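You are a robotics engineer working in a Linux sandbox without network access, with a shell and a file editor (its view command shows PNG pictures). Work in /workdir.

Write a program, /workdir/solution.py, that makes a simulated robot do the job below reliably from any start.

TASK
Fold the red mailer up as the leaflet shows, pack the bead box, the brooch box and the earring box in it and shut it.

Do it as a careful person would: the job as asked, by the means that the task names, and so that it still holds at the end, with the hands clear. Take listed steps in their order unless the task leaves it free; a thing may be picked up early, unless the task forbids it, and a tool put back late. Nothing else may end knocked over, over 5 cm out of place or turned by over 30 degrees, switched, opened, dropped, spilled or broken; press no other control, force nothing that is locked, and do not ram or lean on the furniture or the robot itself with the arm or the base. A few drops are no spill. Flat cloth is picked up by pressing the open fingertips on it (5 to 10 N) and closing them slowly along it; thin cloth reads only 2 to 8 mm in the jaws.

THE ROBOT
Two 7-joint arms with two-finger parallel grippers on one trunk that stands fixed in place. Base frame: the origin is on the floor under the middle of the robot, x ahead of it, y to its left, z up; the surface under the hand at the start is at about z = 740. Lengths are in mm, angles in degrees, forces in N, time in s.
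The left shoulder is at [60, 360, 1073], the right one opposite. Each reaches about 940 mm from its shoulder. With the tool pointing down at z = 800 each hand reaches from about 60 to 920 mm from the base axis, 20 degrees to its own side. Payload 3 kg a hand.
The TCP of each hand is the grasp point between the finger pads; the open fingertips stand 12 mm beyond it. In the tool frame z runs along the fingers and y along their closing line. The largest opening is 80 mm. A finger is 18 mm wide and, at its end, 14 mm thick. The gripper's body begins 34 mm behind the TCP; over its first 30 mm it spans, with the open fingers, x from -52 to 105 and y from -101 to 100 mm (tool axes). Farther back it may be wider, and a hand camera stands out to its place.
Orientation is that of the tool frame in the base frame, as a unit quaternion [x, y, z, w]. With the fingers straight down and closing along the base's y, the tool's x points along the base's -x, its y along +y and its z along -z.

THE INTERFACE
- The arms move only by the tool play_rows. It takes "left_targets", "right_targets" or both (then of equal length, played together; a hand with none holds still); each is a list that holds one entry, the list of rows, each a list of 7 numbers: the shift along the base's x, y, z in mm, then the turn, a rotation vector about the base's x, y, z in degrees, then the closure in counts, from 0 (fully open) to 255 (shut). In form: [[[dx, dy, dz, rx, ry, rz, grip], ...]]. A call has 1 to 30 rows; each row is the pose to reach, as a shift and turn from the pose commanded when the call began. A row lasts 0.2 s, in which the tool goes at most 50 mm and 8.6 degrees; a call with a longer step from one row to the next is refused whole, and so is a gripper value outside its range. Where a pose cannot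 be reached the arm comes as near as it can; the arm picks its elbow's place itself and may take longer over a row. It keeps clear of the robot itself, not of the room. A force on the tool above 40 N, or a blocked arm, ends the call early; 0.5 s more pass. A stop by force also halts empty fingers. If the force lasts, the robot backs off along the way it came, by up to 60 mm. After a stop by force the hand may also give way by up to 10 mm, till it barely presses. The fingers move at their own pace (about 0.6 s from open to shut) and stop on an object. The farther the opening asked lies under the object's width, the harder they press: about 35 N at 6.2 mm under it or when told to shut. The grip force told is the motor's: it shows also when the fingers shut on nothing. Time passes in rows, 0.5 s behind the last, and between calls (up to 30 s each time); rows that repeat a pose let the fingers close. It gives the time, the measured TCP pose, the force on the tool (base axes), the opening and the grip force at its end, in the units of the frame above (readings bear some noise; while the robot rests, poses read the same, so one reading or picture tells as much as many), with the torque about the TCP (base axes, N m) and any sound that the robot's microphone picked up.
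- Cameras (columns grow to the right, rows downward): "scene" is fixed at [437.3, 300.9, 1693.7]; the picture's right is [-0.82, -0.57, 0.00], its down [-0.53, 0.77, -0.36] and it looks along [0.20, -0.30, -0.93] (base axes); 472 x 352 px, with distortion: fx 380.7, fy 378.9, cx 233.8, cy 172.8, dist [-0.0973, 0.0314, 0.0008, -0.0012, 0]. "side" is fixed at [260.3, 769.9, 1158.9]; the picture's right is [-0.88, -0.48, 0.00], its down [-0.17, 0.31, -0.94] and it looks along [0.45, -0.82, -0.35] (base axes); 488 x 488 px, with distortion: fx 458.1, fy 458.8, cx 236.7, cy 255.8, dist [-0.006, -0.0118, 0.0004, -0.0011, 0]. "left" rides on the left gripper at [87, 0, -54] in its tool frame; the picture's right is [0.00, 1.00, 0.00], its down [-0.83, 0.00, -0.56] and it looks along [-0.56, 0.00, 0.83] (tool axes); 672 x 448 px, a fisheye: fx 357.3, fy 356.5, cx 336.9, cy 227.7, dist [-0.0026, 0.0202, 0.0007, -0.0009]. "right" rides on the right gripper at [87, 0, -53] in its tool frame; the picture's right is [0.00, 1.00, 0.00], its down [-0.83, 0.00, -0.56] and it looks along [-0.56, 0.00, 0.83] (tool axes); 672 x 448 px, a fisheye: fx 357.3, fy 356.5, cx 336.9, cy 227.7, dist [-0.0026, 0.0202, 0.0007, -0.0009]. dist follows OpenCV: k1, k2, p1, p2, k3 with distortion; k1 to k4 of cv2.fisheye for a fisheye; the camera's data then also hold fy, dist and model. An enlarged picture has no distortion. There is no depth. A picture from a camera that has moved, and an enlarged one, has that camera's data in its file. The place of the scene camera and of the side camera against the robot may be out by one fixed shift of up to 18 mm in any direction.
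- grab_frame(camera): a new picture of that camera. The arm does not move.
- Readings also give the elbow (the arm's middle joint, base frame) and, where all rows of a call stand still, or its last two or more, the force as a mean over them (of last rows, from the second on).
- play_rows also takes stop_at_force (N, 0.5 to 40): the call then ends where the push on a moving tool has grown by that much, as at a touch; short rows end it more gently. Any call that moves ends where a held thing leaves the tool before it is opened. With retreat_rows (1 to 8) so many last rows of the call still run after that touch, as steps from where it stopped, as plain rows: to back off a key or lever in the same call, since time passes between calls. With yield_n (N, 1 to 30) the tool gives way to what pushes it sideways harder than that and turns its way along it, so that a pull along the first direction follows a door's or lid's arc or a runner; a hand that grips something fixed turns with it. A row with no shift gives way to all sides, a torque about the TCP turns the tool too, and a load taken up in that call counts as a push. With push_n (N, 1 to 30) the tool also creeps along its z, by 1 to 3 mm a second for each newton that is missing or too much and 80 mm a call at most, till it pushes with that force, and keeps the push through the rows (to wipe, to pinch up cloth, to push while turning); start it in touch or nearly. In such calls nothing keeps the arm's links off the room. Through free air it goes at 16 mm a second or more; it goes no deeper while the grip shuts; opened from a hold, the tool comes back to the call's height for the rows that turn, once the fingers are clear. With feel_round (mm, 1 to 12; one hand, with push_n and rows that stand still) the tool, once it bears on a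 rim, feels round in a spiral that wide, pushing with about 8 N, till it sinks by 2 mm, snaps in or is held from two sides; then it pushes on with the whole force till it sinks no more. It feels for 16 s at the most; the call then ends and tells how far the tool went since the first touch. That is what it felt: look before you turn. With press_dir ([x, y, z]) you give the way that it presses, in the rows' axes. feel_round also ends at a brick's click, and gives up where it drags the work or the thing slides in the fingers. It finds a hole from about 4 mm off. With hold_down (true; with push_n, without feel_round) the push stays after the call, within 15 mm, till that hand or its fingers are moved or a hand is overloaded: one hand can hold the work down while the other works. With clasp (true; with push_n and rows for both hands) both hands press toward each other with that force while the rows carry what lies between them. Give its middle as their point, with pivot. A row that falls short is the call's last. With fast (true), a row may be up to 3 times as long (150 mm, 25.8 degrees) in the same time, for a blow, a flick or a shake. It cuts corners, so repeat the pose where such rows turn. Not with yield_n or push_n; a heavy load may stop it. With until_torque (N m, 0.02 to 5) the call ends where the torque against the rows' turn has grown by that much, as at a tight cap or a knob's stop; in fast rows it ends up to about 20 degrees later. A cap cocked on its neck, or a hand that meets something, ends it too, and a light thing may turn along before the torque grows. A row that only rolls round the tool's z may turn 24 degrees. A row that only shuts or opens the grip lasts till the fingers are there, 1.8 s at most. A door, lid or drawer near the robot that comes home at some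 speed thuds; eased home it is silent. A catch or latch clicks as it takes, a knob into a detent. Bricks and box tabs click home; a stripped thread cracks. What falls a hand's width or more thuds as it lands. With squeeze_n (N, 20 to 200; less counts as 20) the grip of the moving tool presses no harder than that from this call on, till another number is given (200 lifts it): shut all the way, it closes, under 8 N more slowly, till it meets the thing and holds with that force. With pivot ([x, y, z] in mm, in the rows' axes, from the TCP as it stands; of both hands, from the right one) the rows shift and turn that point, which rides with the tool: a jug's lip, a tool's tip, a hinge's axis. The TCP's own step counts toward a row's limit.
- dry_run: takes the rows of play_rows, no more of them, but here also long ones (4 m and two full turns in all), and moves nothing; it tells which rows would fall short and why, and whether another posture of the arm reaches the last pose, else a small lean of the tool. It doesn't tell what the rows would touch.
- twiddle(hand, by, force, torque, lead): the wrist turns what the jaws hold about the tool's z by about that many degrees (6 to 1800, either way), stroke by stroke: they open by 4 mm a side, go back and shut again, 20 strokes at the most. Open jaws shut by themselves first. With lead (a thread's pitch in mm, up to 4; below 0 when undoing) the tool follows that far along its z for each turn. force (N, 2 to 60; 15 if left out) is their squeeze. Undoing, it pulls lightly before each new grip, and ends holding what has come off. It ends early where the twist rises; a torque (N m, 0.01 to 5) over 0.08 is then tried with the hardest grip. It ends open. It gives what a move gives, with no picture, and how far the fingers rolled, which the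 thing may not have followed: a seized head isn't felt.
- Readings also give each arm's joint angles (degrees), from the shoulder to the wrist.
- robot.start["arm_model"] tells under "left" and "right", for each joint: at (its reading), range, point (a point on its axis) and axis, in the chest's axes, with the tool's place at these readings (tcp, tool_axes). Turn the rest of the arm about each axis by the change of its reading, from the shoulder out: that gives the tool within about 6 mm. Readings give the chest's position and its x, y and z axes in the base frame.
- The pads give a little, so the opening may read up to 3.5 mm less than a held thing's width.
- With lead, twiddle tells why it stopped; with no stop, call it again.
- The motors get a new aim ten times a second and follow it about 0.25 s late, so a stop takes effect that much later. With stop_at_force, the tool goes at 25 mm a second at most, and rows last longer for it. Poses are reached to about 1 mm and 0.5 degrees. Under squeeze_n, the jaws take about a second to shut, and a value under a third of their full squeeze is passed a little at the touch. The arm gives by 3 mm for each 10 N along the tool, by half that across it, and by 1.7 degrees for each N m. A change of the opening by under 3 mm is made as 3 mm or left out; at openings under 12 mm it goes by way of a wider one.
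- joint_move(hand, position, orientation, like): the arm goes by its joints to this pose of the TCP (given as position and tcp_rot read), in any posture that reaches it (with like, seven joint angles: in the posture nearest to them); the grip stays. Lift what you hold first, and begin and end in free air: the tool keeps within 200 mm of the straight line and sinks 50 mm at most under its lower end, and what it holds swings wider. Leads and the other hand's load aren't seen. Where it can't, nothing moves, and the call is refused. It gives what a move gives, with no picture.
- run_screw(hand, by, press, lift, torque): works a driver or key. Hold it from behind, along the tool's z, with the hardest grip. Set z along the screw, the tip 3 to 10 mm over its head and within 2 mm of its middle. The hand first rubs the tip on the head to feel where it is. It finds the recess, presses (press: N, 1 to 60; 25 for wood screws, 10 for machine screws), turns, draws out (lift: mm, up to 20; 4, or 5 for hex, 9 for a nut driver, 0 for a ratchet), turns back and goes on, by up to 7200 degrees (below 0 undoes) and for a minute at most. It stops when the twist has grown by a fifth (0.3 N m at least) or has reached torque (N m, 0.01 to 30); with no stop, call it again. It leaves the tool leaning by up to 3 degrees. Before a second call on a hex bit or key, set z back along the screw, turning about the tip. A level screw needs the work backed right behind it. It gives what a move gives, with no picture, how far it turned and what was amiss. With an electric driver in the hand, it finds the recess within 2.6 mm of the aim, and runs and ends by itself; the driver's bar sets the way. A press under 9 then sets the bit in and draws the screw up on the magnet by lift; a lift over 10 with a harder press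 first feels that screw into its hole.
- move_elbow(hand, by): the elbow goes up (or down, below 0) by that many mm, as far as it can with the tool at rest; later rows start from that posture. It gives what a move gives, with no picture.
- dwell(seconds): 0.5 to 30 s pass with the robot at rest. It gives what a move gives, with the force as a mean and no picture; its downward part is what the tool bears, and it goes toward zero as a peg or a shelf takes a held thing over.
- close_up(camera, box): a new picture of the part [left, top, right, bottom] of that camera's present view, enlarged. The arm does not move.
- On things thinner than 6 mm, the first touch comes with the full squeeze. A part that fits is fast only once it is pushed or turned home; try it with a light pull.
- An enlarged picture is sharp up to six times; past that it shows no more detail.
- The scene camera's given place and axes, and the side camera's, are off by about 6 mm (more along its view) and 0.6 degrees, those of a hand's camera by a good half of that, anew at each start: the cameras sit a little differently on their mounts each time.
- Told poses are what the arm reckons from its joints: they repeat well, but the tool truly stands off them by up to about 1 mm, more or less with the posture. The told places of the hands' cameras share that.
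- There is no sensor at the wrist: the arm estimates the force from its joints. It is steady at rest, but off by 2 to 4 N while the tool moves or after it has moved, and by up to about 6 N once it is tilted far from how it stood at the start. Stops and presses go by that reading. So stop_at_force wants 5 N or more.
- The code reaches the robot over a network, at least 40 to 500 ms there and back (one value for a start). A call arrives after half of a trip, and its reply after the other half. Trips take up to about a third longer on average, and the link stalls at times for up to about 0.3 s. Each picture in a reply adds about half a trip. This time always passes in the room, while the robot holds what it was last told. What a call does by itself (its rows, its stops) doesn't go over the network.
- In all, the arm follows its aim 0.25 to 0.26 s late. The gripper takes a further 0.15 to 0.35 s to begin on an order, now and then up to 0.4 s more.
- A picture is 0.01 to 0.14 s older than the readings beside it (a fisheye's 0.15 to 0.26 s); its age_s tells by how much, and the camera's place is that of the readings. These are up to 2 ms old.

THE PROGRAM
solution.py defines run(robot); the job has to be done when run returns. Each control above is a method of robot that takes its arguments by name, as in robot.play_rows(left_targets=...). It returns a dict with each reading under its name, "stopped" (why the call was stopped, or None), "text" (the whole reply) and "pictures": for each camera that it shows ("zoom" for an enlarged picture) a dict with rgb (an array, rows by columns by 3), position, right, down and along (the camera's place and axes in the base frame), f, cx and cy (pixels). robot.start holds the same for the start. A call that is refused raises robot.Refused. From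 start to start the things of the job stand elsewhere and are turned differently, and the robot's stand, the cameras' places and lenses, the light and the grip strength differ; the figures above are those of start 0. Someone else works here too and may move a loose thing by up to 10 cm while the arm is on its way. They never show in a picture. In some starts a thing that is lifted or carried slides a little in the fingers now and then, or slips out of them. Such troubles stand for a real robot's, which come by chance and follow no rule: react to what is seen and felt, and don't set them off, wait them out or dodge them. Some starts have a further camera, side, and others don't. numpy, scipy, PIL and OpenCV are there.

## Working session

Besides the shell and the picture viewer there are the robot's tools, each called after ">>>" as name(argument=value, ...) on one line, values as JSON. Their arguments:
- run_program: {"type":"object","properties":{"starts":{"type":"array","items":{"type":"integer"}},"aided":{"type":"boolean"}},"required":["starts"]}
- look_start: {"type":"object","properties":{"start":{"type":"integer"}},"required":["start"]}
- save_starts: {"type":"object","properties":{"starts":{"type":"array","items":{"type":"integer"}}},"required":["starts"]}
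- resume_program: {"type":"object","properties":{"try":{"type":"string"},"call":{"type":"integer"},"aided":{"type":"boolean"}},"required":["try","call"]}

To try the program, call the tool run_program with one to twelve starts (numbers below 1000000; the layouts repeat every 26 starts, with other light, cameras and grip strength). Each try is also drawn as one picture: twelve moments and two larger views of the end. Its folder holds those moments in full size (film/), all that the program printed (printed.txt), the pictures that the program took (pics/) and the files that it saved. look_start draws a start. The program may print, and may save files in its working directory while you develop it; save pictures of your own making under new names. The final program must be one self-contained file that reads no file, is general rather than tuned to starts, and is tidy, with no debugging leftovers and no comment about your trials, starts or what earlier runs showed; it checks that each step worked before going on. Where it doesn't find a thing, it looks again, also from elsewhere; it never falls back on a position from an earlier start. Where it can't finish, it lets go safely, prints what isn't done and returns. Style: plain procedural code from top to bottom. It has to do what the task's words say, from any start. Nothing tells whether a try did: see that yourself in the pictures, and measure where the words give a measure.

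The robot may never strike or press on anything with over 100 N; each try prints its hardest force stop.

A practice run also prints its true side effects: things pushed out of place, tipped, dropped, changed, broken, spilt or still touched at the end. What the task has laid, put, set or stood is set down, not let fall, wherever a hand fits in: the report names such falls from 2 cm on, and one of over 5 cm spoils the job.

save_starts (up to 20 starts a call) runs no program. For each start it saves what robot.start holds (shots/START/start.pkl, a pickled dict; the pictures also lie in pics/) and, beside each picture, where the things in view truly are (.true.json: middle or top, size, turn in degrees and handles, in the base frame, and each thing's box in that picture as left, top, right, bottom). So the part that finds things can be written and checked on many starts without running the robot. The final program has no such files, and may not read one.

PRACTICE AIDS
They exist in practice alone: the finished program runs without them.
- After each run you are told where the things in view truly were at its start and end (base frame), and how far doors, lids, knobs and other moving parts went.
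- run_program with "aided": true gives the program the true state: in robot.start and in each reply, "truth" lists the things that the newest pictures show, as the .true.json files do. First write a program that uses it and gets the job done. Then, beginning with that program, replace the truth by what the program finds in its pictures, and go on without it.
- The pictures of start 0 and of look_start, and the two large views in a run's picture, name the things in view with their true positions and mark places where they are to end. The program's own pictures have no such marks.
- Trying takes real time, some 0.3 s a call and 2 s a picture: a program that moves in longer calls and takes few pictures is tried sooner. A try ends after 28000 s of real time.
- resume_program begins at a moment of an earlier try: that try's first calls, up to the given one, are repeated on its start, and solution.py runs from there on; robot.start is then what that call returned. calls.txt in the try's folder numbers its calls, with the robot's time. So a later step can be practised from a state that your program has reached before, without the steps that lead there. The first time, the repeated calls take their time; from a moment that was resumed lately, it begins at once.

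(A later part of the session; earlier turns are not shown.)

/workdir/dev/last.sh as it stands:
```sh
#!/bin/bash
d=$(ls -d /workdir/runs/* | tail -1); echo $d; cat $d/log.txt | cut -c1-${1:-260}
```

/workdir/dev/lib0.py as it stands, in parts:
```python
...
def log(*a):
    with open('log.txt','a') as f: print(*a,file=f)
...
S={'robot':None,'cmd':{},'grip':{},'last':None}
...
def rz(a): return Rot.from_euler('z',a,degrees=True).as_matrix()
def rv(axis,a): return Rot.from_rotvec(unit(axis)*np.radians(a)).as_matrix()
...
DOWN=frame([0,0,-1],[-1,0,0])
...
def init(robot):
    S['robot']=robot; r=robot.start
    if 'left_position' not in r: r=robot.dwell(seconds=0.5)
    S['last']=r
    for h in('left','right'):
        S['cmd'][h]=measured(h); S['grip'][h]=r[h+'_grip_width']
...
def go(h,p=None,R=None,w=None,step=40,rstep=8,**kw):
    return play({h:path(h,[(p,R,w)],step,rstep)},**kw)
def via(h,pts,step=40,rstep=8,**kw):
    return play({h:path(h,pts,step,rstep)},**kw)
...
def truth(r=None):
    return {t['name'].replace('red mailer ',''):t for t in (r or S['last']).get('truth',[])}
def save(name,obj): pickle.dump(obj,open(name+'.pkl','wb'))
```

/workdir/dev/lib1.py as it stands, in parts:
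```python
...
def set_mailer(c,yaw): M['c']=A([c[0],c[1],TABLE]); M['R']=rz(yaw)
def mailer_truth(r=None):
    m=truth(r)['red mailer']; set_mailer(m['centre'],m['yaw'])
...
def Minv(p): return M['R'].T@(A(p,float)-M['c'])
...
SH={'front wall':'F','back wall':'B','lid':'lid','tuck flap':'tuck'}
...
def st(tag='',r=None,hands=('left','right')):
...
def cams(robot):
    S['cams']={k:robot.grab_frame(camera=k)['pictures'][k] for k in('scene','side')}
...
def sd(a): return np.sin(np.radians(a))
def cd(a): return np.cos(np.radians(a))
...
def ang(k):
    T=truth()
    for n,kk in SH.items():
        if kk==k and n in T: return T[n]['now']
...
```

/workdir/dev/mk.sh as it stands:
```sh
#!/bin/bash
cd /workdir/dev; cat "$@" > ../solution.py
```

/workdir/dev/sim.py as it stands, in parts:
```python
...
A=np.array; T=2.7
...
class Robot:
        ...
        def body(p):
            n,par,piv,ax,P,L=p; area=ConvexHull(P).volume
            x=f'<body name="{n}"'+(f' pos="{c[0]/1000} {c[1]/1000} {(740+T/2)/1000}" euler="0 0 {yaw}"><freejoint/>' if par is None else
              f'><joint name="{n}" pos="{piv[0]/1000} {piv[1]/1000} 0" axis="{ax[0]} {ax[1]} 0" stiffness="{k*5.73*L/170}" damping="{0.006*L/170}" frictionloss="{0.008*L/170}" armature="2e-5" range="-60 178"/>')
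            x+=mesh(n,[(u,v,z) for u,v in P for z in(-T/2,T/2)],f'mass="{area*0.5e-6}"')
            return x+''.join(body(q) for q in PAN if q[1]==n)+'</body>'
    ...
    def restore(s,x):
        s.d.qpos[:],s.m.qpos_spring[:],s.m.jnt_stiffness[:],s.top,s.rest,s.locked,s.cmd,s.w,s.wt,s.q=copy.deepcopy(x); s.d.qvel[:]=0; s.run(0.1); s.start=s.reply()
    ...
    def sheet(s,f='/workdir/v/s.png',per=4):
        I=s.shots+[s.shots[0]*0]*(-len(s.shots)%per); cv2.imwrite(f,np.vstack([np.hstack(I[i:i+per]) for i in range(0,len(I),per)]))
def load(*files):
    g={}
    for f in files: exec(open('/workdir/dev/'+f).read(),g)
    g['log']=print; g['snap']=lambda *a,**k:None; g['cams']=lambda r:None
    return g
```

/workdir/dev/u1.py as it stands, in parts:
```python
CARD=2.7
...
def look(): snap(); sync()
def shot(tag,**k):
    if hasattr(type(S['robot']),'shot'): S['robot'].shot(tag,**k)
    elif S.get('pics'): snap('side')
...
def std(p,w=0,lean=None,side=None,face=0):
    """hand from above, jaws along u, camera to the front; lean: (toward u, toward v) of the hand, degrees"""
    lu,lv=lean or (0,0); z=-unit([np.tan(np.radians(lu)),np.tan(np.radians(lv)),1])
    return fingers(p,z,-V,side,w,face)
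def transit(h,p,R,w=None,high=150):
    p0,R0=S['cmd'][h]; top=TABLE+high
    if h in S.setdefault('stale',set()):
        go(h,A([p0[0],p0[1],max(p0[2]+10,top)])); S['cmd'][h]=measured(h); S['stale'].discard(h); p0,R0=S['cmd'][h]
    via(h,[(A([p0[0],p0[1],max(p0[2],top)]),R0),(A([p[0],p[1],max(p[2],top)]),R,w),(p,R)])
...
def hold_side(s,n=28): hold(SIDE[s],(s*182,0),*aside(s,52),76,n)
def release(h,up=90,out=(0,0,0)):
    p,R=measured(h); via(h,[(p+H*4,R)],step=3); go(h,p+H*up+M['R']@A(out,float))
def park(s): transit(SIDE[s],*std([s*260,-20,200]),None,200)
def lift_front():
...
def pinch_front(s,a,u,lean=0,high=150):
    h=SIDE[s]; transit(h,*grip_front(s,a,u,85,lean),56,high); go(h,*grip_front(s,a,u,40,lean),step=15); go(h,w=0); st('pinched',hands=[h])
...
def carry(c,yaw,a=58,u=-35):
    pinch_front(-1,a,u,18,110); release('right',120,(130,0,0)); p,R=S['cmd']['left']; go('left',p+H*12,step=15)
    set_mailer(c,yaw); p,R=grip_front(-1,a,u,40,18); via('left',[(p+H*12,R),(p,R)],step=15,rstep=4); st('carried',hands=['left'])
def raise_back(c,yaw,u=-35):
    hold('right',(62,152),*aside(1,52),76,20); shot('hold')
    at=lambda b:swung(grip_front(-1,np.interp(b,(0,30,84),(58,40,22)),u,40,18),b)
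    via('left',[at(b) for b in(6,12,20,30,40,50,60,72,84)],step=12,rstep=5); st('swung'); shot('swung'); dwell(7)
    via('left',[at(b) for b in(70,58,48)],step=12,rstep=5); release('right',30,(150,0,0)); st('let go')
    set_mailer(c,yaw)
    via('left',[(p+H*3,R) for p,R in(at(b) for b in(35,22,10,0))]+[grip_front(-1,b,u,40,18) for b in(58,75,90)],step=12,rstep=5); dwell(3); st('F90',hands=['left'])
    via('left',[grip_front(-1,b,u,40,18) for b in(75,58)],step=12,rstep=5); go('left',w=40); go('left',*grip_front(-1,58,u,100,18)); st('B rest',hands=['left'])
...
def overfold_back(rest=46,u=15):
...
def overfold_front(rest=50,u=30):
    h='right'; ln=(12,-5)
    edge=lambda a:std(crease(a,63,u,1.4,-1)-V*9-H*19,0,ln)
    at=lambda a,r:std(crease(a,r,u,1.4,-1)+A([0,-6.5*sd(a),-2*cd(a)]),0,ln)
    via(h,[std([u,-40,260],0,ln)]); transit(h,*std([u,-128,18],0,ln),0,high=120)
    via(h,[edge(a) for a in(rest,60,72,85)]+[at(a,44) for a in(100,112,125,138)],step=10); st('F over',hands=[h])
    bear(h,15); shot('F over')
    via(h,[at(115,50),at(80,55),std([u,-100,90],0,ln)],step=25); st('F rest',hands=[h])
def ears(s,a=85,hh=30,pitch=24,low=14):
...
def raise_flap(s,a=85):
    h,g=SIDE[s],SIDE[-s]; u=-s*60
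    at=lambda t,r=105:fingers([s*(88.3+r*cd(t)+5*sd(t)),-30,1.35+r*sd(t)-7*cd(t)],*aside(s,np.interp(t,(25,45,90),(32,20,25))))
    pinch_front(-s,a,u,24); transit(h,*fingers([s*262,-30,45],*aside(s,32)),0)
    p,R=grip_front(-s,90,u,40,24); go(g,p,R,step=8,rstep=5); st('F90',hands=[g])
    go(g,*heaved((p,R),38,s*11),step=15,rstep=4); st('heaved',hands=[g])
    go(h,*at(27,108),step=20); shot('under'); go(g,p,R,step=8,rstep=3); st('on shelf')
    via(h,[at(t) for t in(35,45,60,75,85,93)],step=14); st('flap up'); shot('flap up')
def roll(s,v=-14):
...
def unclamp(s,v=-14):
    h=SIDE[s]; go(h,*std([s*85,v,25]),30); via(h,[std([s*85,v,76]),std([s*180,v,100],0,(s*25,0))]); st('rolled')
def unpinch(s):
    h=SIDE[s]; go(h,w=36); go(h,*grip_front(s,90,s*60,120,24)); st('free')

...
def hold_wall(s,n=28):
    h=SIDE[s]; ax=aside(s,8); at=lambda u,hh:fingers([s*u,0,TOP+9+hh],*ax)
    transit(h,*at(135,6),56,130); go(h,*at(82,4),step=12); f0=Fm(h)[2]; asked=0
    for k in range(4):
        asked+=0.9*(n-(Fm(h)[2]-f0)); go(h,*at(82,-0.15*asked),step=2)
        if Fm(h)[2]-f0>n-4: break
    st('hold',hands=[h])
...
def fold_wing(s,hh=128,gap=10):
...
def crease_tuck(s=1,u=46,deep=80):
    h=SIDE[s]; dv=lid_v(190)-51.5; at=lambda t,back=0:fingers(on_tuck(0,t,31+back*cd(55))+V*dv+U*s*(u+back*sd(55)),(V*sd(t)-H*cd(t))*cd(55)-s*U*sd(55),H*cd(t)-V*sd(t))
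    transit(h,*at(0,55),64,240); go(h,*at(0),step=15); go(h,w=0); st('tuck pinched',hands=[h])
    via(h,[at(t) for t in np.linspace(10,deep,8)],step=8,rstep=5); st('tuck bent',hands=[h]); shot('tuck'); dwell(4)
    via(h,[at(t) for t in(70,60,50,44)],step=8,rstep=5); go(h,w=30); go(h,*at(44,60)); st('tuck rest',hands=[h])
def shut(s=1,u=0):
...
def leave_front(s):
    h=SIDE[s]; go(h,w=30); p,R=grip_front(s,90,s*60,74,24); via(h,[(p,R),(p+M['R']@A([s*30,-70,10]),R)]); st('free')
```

```bash
cd /workdir/dev; cat >> u1.py <<'E'

def pack(c,yaw,top,w,u,lean,v=-4,deep=8):
    h='left'; R=rz((yaw+90)%180-90)@DOWN; p=A([c[0],c[1],top-deep+12])
    transit(h,p+H*30,R,w+20,130); go(h,p,step=10); go(h,w=0); st('box',hands=[h]); go(h,p+H*25,step=15)
    low=CARD+1+(16-deep)*cd(lean)+w/2*abs(sd(lean)) if lean else 21.5
    at=lambda du,hh:std([u+du*np.sign(lean),v,hh],0,(lean,0))
    transit(h,*at(4,95),None,110); via(h,[at(3,35),at(0,low)],step=8); st('set',hands=[h]); shot('set',views=((-90,20),))
    via(h,[(None,None,w+6)]*4); st('open',hands=[h]); shot('open',views=((-90,60),)); via(h,[at(3,40),at(5,95)],step=15); st('out',hands=[h])
E
cat > l11.py <<'E'
import sim,time,pickle,re,sys
import numpy as np
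g=sim.load('lib0.py','lib1.py','u1.py'); globals().update(g)
bx=[((564,173),173,(55,36)),((580,250),168,(46,46)),((596,326),164,(50,40))]
r=sim.Robot((590,-171),-92,ik=True,boxes=bx); x,cmd,grip=pickle.load(open('B.pkl','rb')); x=list(x)
x[0]=np.r_[x[0],r.d.qpos[len(x[0]):]]; x[1]=np.r_[x[1],r.m.qpos_spring[len(x[1]):]]; x[2]=np.r_[x[2],r.m.jnt_stiffness[len(x[2]):]]
r.restore(x); init(r); S['cmd'],S['grip']=cmd,grip; mailer_truth(); look()
for k in list(SH):
    if 'ear' in k or 'outer' in k or 'top' in k or 'inner' in k: del SH[k]
for i,u,lean in((0,-46,15),(2,44,-15),(1,-2,0)):
    pack(bx[i][0],bx[i][1],756,bx[i][2][1],u,lean); look()
    print([np.round(Minv(r.d.body(f'box{j}').xpos*1000),1).tolist() for j in range(3)])
r.sheet(per=6)
E
time python3 l11.py
```

```text
box t4 l:-345,-37,8 F-0,0,0 w36  M0,0,1 y-91 F=89 B=85
set t10 l:-46,-4,16 F-0,-0,-0 w36  M1,1,1 y-90 F=88 B=85
open t11 l:-46,-4,16 F0,-0,0 w42  M-1,1,1 y-91 F=88 B=85
out t13 l:-41,-4,95 F0,0,0 w42  M-1,1,1 y-91 F=88 B=85
[[-48.4, -4.9, 10.7], [-420.4, -19.6, 8.0], [-496.3, -4.3, 8.0]]
box t18 l:-498,-3,8 F0,0,0 w40  M0,1,1 y-90 F=88 B=84
set t26 l:44,-4,17 F0,-0,-0 w40  M0,1,1 y-90 F=88 B=84
open t27 l:44,-4,17 F-0,0,0 w46  M0,1,1 y-90 F=88 B=84
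out t29 l:39,-4,95 F-0,-0,0 w46  M0,1,1 y-90 F=88 B=84
[[-48.4, -4.9, 10.7], [-419.7, -16.8, 8.0], [45.9, -8.1, 10.7]]
box t34 l:-422,-13,8 F0,-0,0 w46  M-0,0,1 y-89 F=88 B=84
set t41 l:-2,-4,21 F-0,-0,-0 w46  M-0,1,1 y-89 F=87 B=84
open t42 l:-2,-4,22 F0,-0,0 w52  M-0,1,1 y-89 F=87 B=84
out t44 l:-2,-4,95 F-0,-0,0 w52  M-0,1,1 y-89 F=87 B=84
[[-48.4, -4.9, 10.7], [-1.7, -8.6, 10.7], [45.8, -8.1, 10.7]]
real	0m17.872s
user	0m17.646s
sys	0m0.277s
```

```bash
cd /workdir/dev; cat >> u1.py <<'E'
def keep(tag,*cs):
    for c in cs:
        r=S['robot'].grab_frame(camera=c); S['last']={**S['last'],'truth':r.get('truth',[])}
        save(f'{tag}_{c}',{'pic':r['pictures'][c],'truth':r.get('truth',[]),'M':dict(M),'read':{k:v for k,v in S['last'].items() if k.startswith(('left_','right_'))}})
E
cat > e9.py <<'E'
def run(robot):
    init(robot); cams(robot); set_mailer((589,-171),-92); look(); st('start')
    for k in list(SH):
        if 'ear' in k or 'outer' in k or 'top' in k or 'inner' in k: del SH[k]
    transit('left',A([720,60,1000.]),rz(-10)@rv([0,1,0],-25)@DOWN,80,200); keep('leaflet','left')
    transit('left',A([520,250,960.]),DOWN,80,200); keep('boxes','left'); T=truth()
    for n,u,lean in(('bead box',-44,15),('earring box',42,-15),('brooch box',-2,0)):
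        b=T[n]; pack(b['centre'],b['yaw'],762,b['size'][1],u,lean)
        go('left',*std([0,-20,150]),80); keep('packed_'+n[:2],'left'); log({k:np.round(Minv(v['centre'])).tolist() for k,v in truth().items() if 'box' in k}); look()
    park(-1)
    pinch_front(1,90,60,24); crease_tuck(-1); fold_wing(-1,gap=13); leave_front(1); park(1); park(-1); look(); st('half'); hold_wall(-1); fold_wing(1,gap=13); shut(1); park(1); park(-1); look(); st('end')
E
./mk.sh lib0.py lib1.py u1.py e9.py
```

```text
(no output)
```

>>> resume_program(try="026_start9", call=220, aided=true)

```text
start 9: the program ran to its end; ended at 656 s after 122 calls; force stops 0; side effects: earring box was let fall 5 cm into its place; picture: runs/027_start9/film.png
truly, at the start (base frame, mm): red mailer middle [593.0, -130.0, 741.0], turned -87.0 degrees; bead box middle [564.0, 173.0, 754.0], turned 173.0 degrees; red mailer inside top [597.0, -130.0, 743.0], turned -87.0 degrees; brooch box middle [580.0, 250.0, 754.0], turned 168.0 degrees; earring box middle [596.0, 326.0, 754.0], turned 164.0 degrees; red mailer right back ear middle [680.0, -234.0, 741.0], turned to 0.0 degrees (shut 90.0, open 0.0); red mailer right outer wall middle [599.0, -250.0, 741.0], turned to -0.0 degrees (shut 90.0, open 0.0); red mailer back wall middle [677.0, -126.0, 741.0], turned to -0.0 degrees (shut 90.0, open 0.0); red mailer right wall top middle [601.0, -285.0, 741.0], turned to -0.0 degrees (shut 90.0, open 0.0); red mailer right inner wall middle [603.0, -319.0, 741.0], turned to -0.0 degrees (shut 90.0, open 0.0); red mailer right lid wing middle [762.0, -222.0, 741.0], turned to 0.0 degrees (shut 90.0, open 0.0); red mailer right front ear middle [517.0, -242.0, 741.0], turned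 to -0.0 degrees (shut 90.0, open 0.0); red mailer lid middle [758.0, -122.0, 741.0], turned to -0.0 degrees (shut 90.0, open 0.0); red mailer front wall middle [511.0, -134.0, 741.0], turned to 0.0 degrees (shut 90.0, open 0.0); red mailer left back ear middle [670.0, -19.0, 741.0], turned to 0.0 degrees (shut 90.0, open 0.0); red mailer left outer wall middle [588.0, -10.0, 741.0], turned to -0.0 degrees (shut 90.0, open 0.0)
truly, at the end (base frame, mm): red mailer middle [591.0, -171.0, 742.0], turned -92.0 degrees; bead box middle [589.0, -126.0, 751.0], turned 178.0 degrees; red mailer inside top [595.0, -172.0, 743.0], turned -92.0 degrees; brooch box middle [586.0, 174.0, 754.0], turned 171.0 degrees; earring box middle [585.0, -217.0, 751.0], turned 178.0 degrees; red mailer right wall top middle [589.0, -257.0, 805.0], turned to 84.4 degrees (shut 90.0, open 0.0); red mailer left wall top middle [594.0, -86.0, 804.0], turned to 94.9 degrees (shut 90.0, open 0.0); red mailer left outer wall middle [594.0, -83.0, 773.0], turned to 89.6 degrees (shut 90.0, open 0.0); red mailer right outer wall middle [589.0, -260.0, 773.0], turned to 89.6 degrees (shut 90.0, open 0.0); red mailer left front ear middle [564.0, -86.0, 772.0], turned to 89.4 degrees (shut 90.0, open 0.0); red mailer right inner wall middle [589.0, -253.0, 775.0], turned to 94.9 degrees (shut 90.0, open 0.0); red mailer right lid wing middle [590.0, -246.0, 781.0], turned to 95.2 degrees (shut 90.0, open 0.0); red mailer left lid wing middle [594.0, -97.0, 781.0], turned to 97.2 degrees (shut 90.0, open 0.0); red mailer left inner wall middle [593.0, -90.0, 773.0], turned to 84.4 degrees (shut 90.0, open 0.0); narrow plywood board middle [580.0, 250.0, 743.0], turned 168.0 degrees; red mailer lid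 middle [592.0, -171.0, 804.0], turned to 89.5 degrees (shut 90.0, open 0.0)
truly, parts that move: red mailer right back ear turns from 90 (shut) to 0 (open) degrees: 0 at the start, 0 to 89.4 on the way, 89.4 at the end; red mailer right outer wall turns from 90 (shut) to 0 (open) degrees: -0 at the start, -0 to 89.6 on the way, 89.6 at the end; red mailer back wall turns from 90 (shut) to 0 (open) degrees: -0 at the start, -0 to 91.2 on the way, 91.1 at the end; red mailer right wall top turns from 90 (shut) to 0 (open) degrees: -0 at the start, -0 to 86.2 on the way, 84.4 at the end; red mailer right inner wall turns from 90 (shut) to 0 (open) degrees: -0 at the start, -0 to 94.9 on the way, 94.9 at the end; red mailer right lid wing turns from 90 (shut) to 0 (open) degrees: 0 at the start, -0.3 to 163.1 on the way, 95.2 at the end; red mailer right front ear turns from 90 (shut) to 0 (open) degrees: -0 at the start, -0 to -0 on the way, -0 at the end; red mailer lid turns from 90 (shut) to 0 (open) degrees: -0 at the start, -0.7 to 89.5 on the way, 89.5 at the end
```

```bash
cd /workdir/dev; ./last.sh 200
```

```text
/workdir/runs/027_start9
start t426 l:-260,-21,199 F-0,-1,-1 w30 r:259,-21,200 F-1,0,-0 w36  M0,0,1 y-92 Lfe=89 Lo=90 Lt=85 Li=94 Ro=90 Rt=85 Ri=95
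box t438 l:-343,-37,14 F1,-0,-0 w35  M0,0,1 y-92 
set t445 l:-44,-4,16 F1,-1,-1 w35  M0,0,1 y-92 F=89 B=89
open t447 l:-44,-4,17 F1,-1,-1 w42  M0,0,1 y-92 F=89 B=89
out t449 l:-40,-4,96 F1,-1,-2 w42  M0,0,1 y-92 F=89 B=89
{'bead box': [-46.0, -4.0, 11.0], 'brooch box': [-420.0, -24.0, 14.0], 'earring box': [-497.0, -10.0, 14.0]}
box t458 l:-498,-10,14 F0,0,-0 w39  M-0,0,1 y-92 F=89
  ! 465.1 stopped in row 6 (left hand): the held thing left the tool; the commanded pose is now the measured one
set t465 l:38,-4,53 F-1,-0,-0 w0  M-0,0,1 y-92 F=89 B=89
open t467 l:38,-4,53 F-1,-0,-0 w46  M-0,0,1 y-92 F=89 B=89
out t469 l:37,-4,95 F-0,-1,-3 w46  M-0,0,1 y-92 F=89 B=89
{'bead box': [-46.0, -3.0, 11.0], 'brooch box': [-420.0, -23.0, 14.0], 'earring box': [45.0, -5.0, 11.0]}
box t478 l:-420,-24,14 F1,-0,-1 w0  M-0,0,1 y-92 F=89 B=89
set t486 l:-2,-4,22 F0,-0,-0 w0  M-0,0,1 y-92 F=89 B=89
open t488 l:-2,-4,22 F0,-0,-1 w52  M-0,0,1 y-92 F=89 B=89
out t490 l:-2,-5,95 F1,-0,-2 w52  M-0,0,1 y-92 F=89 B=89
{'bead box': [-46.0, -3.0, 11.0], 'brooch box': [-345.0, -15.0, 14.0], 'earring box': [45.0, -5.0, 11.0]}
pinched t501 r:60,-51,41 F-1,-0,1 w3  M1,1,2 y-92 F=90 B=89
tuck pinched t509 l:-46,54,195 F-2,-0,-2 w3  M1,0,2 y-92 F=90 B=89
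tuck bent t514 l:-46,23,170 F-1,-2,1 w3  M1,1,2 y-92 F=90 B=89 tuck=78
tuck rest t524 l:-95,9,210 F-1,-0,-2 w30  M1,0,2 y-92 F=90 B=90 tuck=43
wing t532 l:-79,22,128 F-5,1,-3 w0  M1,0,2 y-92 F=90 tuck=43 Lw=90
wing shut t537 l:-46,47,128 F-4,1,-3 w12  M1,0,2 y-92 F=90 B=90 tuck=43 Lw=164
wing rest t549 l:-149,38,128 F-0,-1,-3 w42  M-0,0,2 y-92 F=90 B=90 Lw=97
free t551 l:-150,38,128 F-1,-0,-3 w42 r:90,-121,85 F-2,1,-1 w30  M-0,0,1 y-92 F=90 tuck=43 Lw=97
half t561 l:-260,-20,200 F0,-0,-1 w42 r:259,-20,200 F-2,-0,0 w30  M-0,-0,1 y-92 tuck=43 Lw=97
hold t573 l:-81,-0,73 F-4,-5,17 w54  M-0,-0,1 y-92 F=90 B=90 tuck=43 Lw=97
wing t583 r:79,23,128 F5,4,1 w0  M1,0,2 y-92 F=90 tuck=43 Lw=97 Rw=90
wing shut t588 r:45,47,128 F1,2,2 w13  M-0,1,2 y-92 B=90 tuck=43 Lw=98 Rw=163
wing rest t600 r:150,39,128 F0,3,-0 w42  M-0,1,1 y-92 F=90 B=90 Lw=97 Rw=95
k0 t610 r:-0,63,198 F-0,-1,2 w64  M-0,1,1 y-92 F=90 B=90 tuck=45 Lw=97 Rw=95
k1 t612 r:-0,52,182 F-1,0,3 w64  M-0,1,1 y-92 F=90 B=90 tuck=65 Lw=97 Rw=95
k2 t613 r:-1,49,167 F1,-1,4 w64  M-0,1,1 y-92 F=90 B=90 tuck=85 Lw=97 Rw=95
k3 t615 r:-1,50,157 F-0,-2,5 w64  M-0,1,1 y-92 F=90 B=90 tuck=103 Lw=97 Rw=95
k4 t616 r:-1,35,151 F-2,-0,3 w46  M-0,1,1 y-92 F=90 B=90 lid=8 tuck=110 Lw=97 Rw=95
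k5 t618 r:-1,17,142 F-1,1,5 w37  M-0,1,1 y-91 F=90 B=91 lid=13 tuck=114 Lw=99 Rw=95
k6 t620 r:-1,-1,128 F-2,1,6 w36  M1,1,1 y-92 F=90 B=91 lid=27 tuck=114 Lw=99 Rw=95
k7 t622 r:-1,-13,110 F-2,-1,7 w38  M1,1,1 y-92 F=90 B=91 lid=42 tuck=116 Lw=99 Rw=95
k8 t624 r:-1,-19,97 F-1,-1,6 w42  M1,1,1 y-92 F=90 B=91 lid=53 tuck=113 Lw=97 Rw=95
k9 t626 r:-1,-20,84 F-2,-1,2 w48  M1,1,1 y-92 F=90 B=90 lid=63 tuck=110 Lw=97 Rw=95
in t628 r:-0,-25,81 F-1,1,2 w60  M1,1,1 y-92 F=89 B=91 lid=64 tuck=106 Lw=97 Rw=95
in t629 r:-1,-31,76 F-2,3,2 w60  M1,1,1 y-92 F=89 B=91 lid=73 tuck=102 Lw=97 Rw=95
in t630 r:-0,-36,71 F-3,2,2 w64  M1,1,1 y-92 F=89 B=91 lid=82 tuck=97 Lw=97 Rw=95
down t634 r:-1,-34,68 F-0,-0,2 w63  M1,2,1 y-92 F=89 B=91 lid=88 tuck=92 Lw=97 Rw=95
down t636 r:-1,-34,66 F-1,-0,3 w63  M-0,2,1 y-92 F=89 B=91 lid=89 tuck=90 Lw=97 Rw=95
eased t642 l:-161,1,75 F-0,-1,-3 w57 r:0,-34,72 F-1,1,-2 w63  M-0,2,2 y-92 F=89 B=91 lid=90 tuck=90 Lw=97 Rw=95
shut t647 l:-161,1,75 F-1,-1,-4 w57 r:-0,-34,150 F-2,1,-1 w63  M-0,2,2 y-92 F=89 lid=90 tuck=90 Lw=97 Rw=95
end t656 l:-260,-22,200 F1,-1,-2 w57 r:260,-22,200 F-1,1,0 w63  M-0,-0,2 y-92 lid=90 Lw=97 Rw=95
```

```bash
cd /workdir/runs/027_start9; ls; python3 - <<'E'
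import pickle,cv2,numpy as np
I=[pickle.load(open(f+'_left.pkl','rb'))['pic']['rgb'][...,::-1] for f in('leaflet','boxes','packed_be','packed_br')]
cv2.imwrite('/workdir/v/a.png',np.vstack([np.hstack(I[:2]),np.hstack(I[2:])]))
print({k:v for k,v in pickle.load(open('boxes_left.pkl','rb'))['pic'].items() if k!='rgb'})
E
```

```text
boxes_left.pkl
calls.txt
film
film.png
leaflet_left.pkl
log.txt
packed_be_left.pkl
packed_br_left.pkl
packed_ea_left.pkl
pics
printed.txt
solution.py
{'position': array([ 433.5,  249.5, 1014.4]), 'right': array([-6.0e-04,  1.0e+00,  1.1e-03]), 'down': array([ 8.268e-01, -1.000e-04,  5.625e-01]), 'along': array([ 0.5625,  0.0013, -0.8268]), 'f': 357.3, 'cx': 336.9, 'cy': 227.7, 'fy': 356.5, 'dist': array([-0.0026,  0.0202,  0.0007, -0.0009]), 'model': 'fisheye', 'age_s': 0.229}
```

View /workdir/v/a.png

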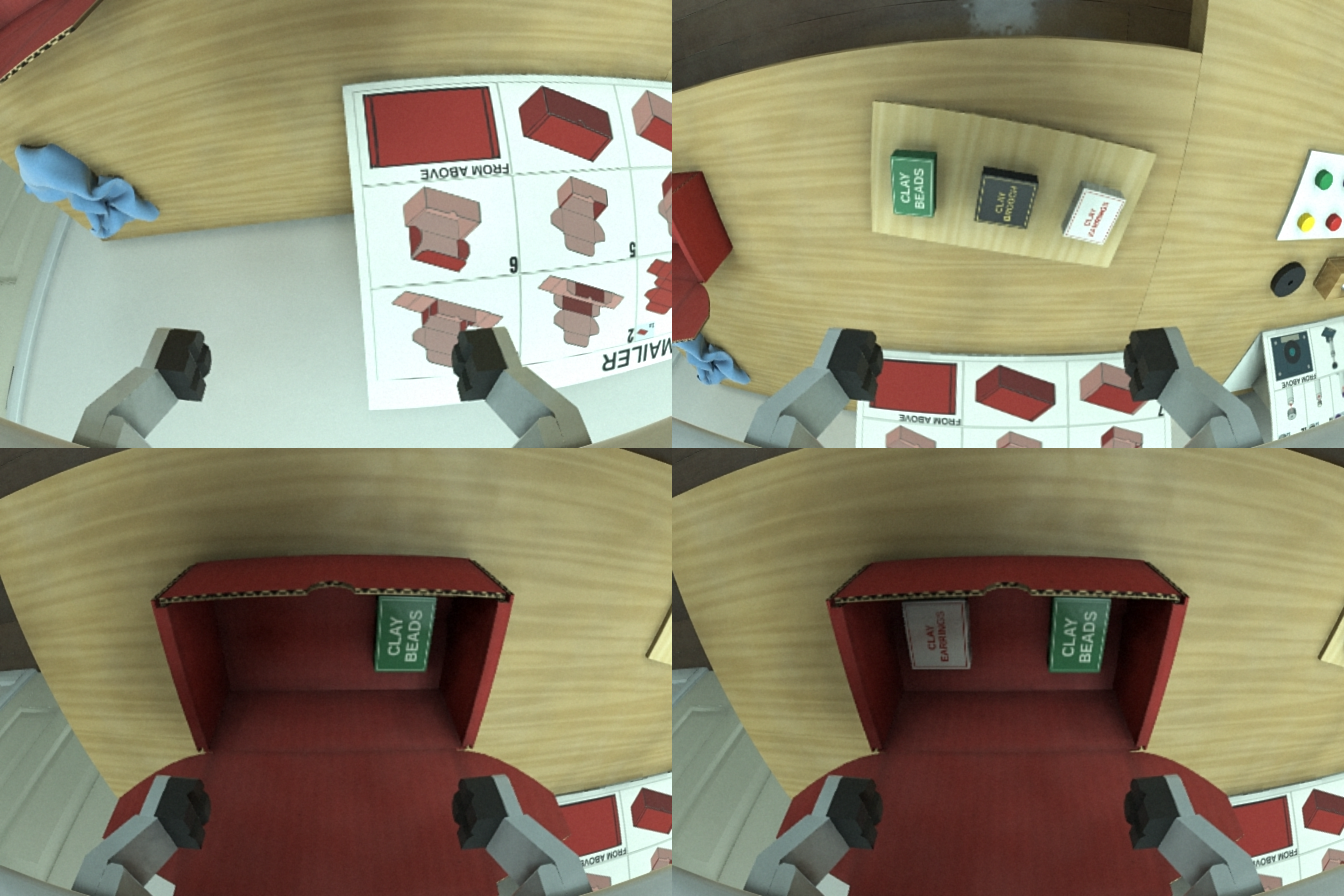

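```bash
cd /workdir/dev; cat > rec.py <<'E'
import sim,time,pickle,re,sys
import numpy as np
g=sim.load('lib0.py','lib1.py','u1.py'); g['log']=lambda *a:None; g['shot']=lambda *a,**k:None
REC=[]; stage=['']; play0=g['play']
def play(paths,**kw):
    for h,v in paths.items():
        for p,R,w in v: REC.append((stage[0],h,g['Minv'](p),g['M']['R'].T@R))
    return play0(paths,**kw)
g['play']=play; globals().update(g)
r=sim.Robot((575,-160),-92); init(r); mailer_truth()
def do(n,code): stage[0]=n; exec(code,g); look(); print(n,{k:round(ang(k)) for k in SH.values()},flush=True)
do('lift','lift_front()'); do('carry','carry((575,-160),-92)'); do('back','raise_back((575,-160),-92)')
do('over','hold_side(-1); look(); overfold_back(); look(); overfold_front(48)'); do('ears','ears(1); release("left"); look(); hold_side(1); look(); ears(-1); release("right"); park(1)')
for s in(1,-1): do(f'wall{s}',f'raise_flap({s}); roll({s}); unclamp({s}); park({s}); unpinch({-s}); park({-s})')
do('pack',"transit('left',*std([-44,-4,90],0,(15,0))); transit('left',*std([0,-4,80])); transit('left',*std([42,-4,90],0,(-15,0))); park(-1)")
do('tuck','pinch_front(1,90,60,24); crease_tuck(-1); fold_wing(-1,gap=13); leave_front(1); park(1); park(-1)')
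do('shut','hold_wall(-1); fold_wing(1,gap=13); shut(1)')
pickle.dump(REC,open('rec.pkl','wb')); print(len(REC))
E
time python3 rec.py; python3 -c "
import kin,numpy as np
for h in('left','right'): print(h,np.round(kin.AM[h]['range']).tolist(),np.round(kin.AM[h]['at']).tolist())
print(np.round(kin.AM['left']['point']).tolist(),np.round(kin.AM['left']['axis'],2).tolist(),kin.AM['left']['tcp'])"
```

```text
lift {'F': 35, 'B': 0, 'lid': 0, 'tuck': 0, 'Lfe': 0, 'Lbe': 0, 'Lo': 0, 'Lt': 0, 'Li': 0, 'Lw': 0, 'Rfe': 0, 'Rbe': 0, 'Ro': 0, 'Rt': 0, 'Ri': 0, 'Rw': 0}
carry {'F': 57, 'B': 0, 'lid': 0, 'tuck': 0, 'Lfe': 0, 'Lbe': 0, 'Lo': 0, 'Lt': 0, 'Li': 0, 'Lw': 0, 'Rfe': 0, 'Rbe': 0, 'Ro': 0, 'Rt': 0, 'Ri': 0, 'Rw': 0}
back {'F': 47, 'B': 43, 'lid': 0, 'tuck': 0, 'Lfe': 0, 'Lbe': 0, 'Lo': 0, 'Lt': 0, 'Li': 0, 'Lw': 0, 'Rfe': 0, 'Rbe': 0, 'Ro': 0, 'Rt': 0, 'Ri': 0, 'Rw': 0}
over {'F': 83, 'B': 84, 'lid': 0, 'tuck': 0, 'Lfe': 0, 'Lbe': 0, 'Lo': 0, 'Lt': -1, 'Li': 0, 'Lw': 0, 'Rfe': 0, 'Rbe': 0, 'Ro': 0, 'Rt': 0, 'Ri': 0, 'Rw': 0}
ears {'F': 83, 'B': 84, 'lid': 0, 'tuck': 0, 'Lfe': 77, 'Lbe': 75, 'Lo': 0, 'Lt': 0, 'Li': 0, 'Lw': 0, 'Rfe': 77, 'Rbe': 75, 'Ro': 0, 'Rt': 0, 'Ri': 0, 'Rw': 0}
wall1 {'F': 86, 'B': 84, 'lid': 0, 'tuck': 0, 'Lfe': 77, 'Lbe': 75, 'Lo': 0, 'Lt': 0, 'Li': 0, 'Lw': 0, 'Rfe': 89, 'Rbe': 89, 'Ro': 90, 'Rt': 90, 'Ri': 90, 'Rw': 0}
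wall-1 {'F': 88, 'B': 85, 'lid': 0, 'tuck': 0, 'Lfe': 89, 'Lbe': 89, 'Lo': 90, 'Lt': 90, 'Li': 90, 'Lw': 0, 'Rfe': 89, 'Rbe': 89, 'Ro': 90, 'Rt': 90, 'Ri': 90, 'Rw': 0}
pack {'F': 88, 'B': 85, 'lid': 0, 'tuck': 0, 'Lfe': 89, 'Lbe': 89, 'Lo': 90, 'Lt': 90, 'Li': 90, 'Lw': 0, 'Rfe': 89, 'Rbe': 89, 'Ro': 90, 'Rt': 90, 'Ri': 90, 'Rw': 0}
tuck {'F': 88, 'B': 86, 'lid': 0, 'tuck': 46, 'Lfe': 89, 'Lbe': 89, 'Lo': 90, 'Lt': 90, 'Li': 90, 'Lw': 88, 'Rfe': 89, 'Rbe': 89, 'Ro': 90, 'Rt': 90, 'Ri': 90, 'Rw': 0}
shut {'F': 84, 'B': 91, 'lid': 88, 'tuck': 90, 'Lfe': 89, 'Lbe': 89, 'Lo': 90, 'Lt': 90, 'Li': 90, 'Lw': 88, 'Rfe': 89, 'Rbe': 89, 'Ro': 90, 'Rt': 90, 'Ri': 90, 'Rw': 90}
1394
left [[-164.0, 164.0], [-99.0, 99.0], [-164.0, 164.0], [6.0, 174.0], [-164.0, 164.0], [-33.0, 179.0], [-209.0, 119.0]] [2.0, -6.0, 4.0, 138.0, 1.0, 48.0, 5.0]
right [[-164.0, 164.0], [-99.0, 99.0], [-164.0, 164.0], [6.0, 174.0], [-164.0, 164.0], [-33.0, 179.0], [-209.0, 119.0]] [15.0, 2.0, 5.0, 128.0, -0.0, 50.0, 20.0]
[[60.0, 360.0, 0.0], [60.0, 360.0, 0.0], [26.0, 361.0, 314.0], [108.0, 353.0, 323.0], [446.0, 321.0, 126.0], [446.0, 321.0, 126.0], [534.0, 313.0, 19.0]] [[0.0, 0.0, -1.0], [0.04, 1.0, 0.0], [0.11, -0.0, -0.99], [0.1, 1.0, 0.01], [-0.74, 0.07, 0.67], [0.09, 1.0, -0.0], [0.0, 0.0, 1.0]] [533.8, 313.2, -81.4]
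real	1m37.707s
user	1m37.553s
sys	0m0.208s
```

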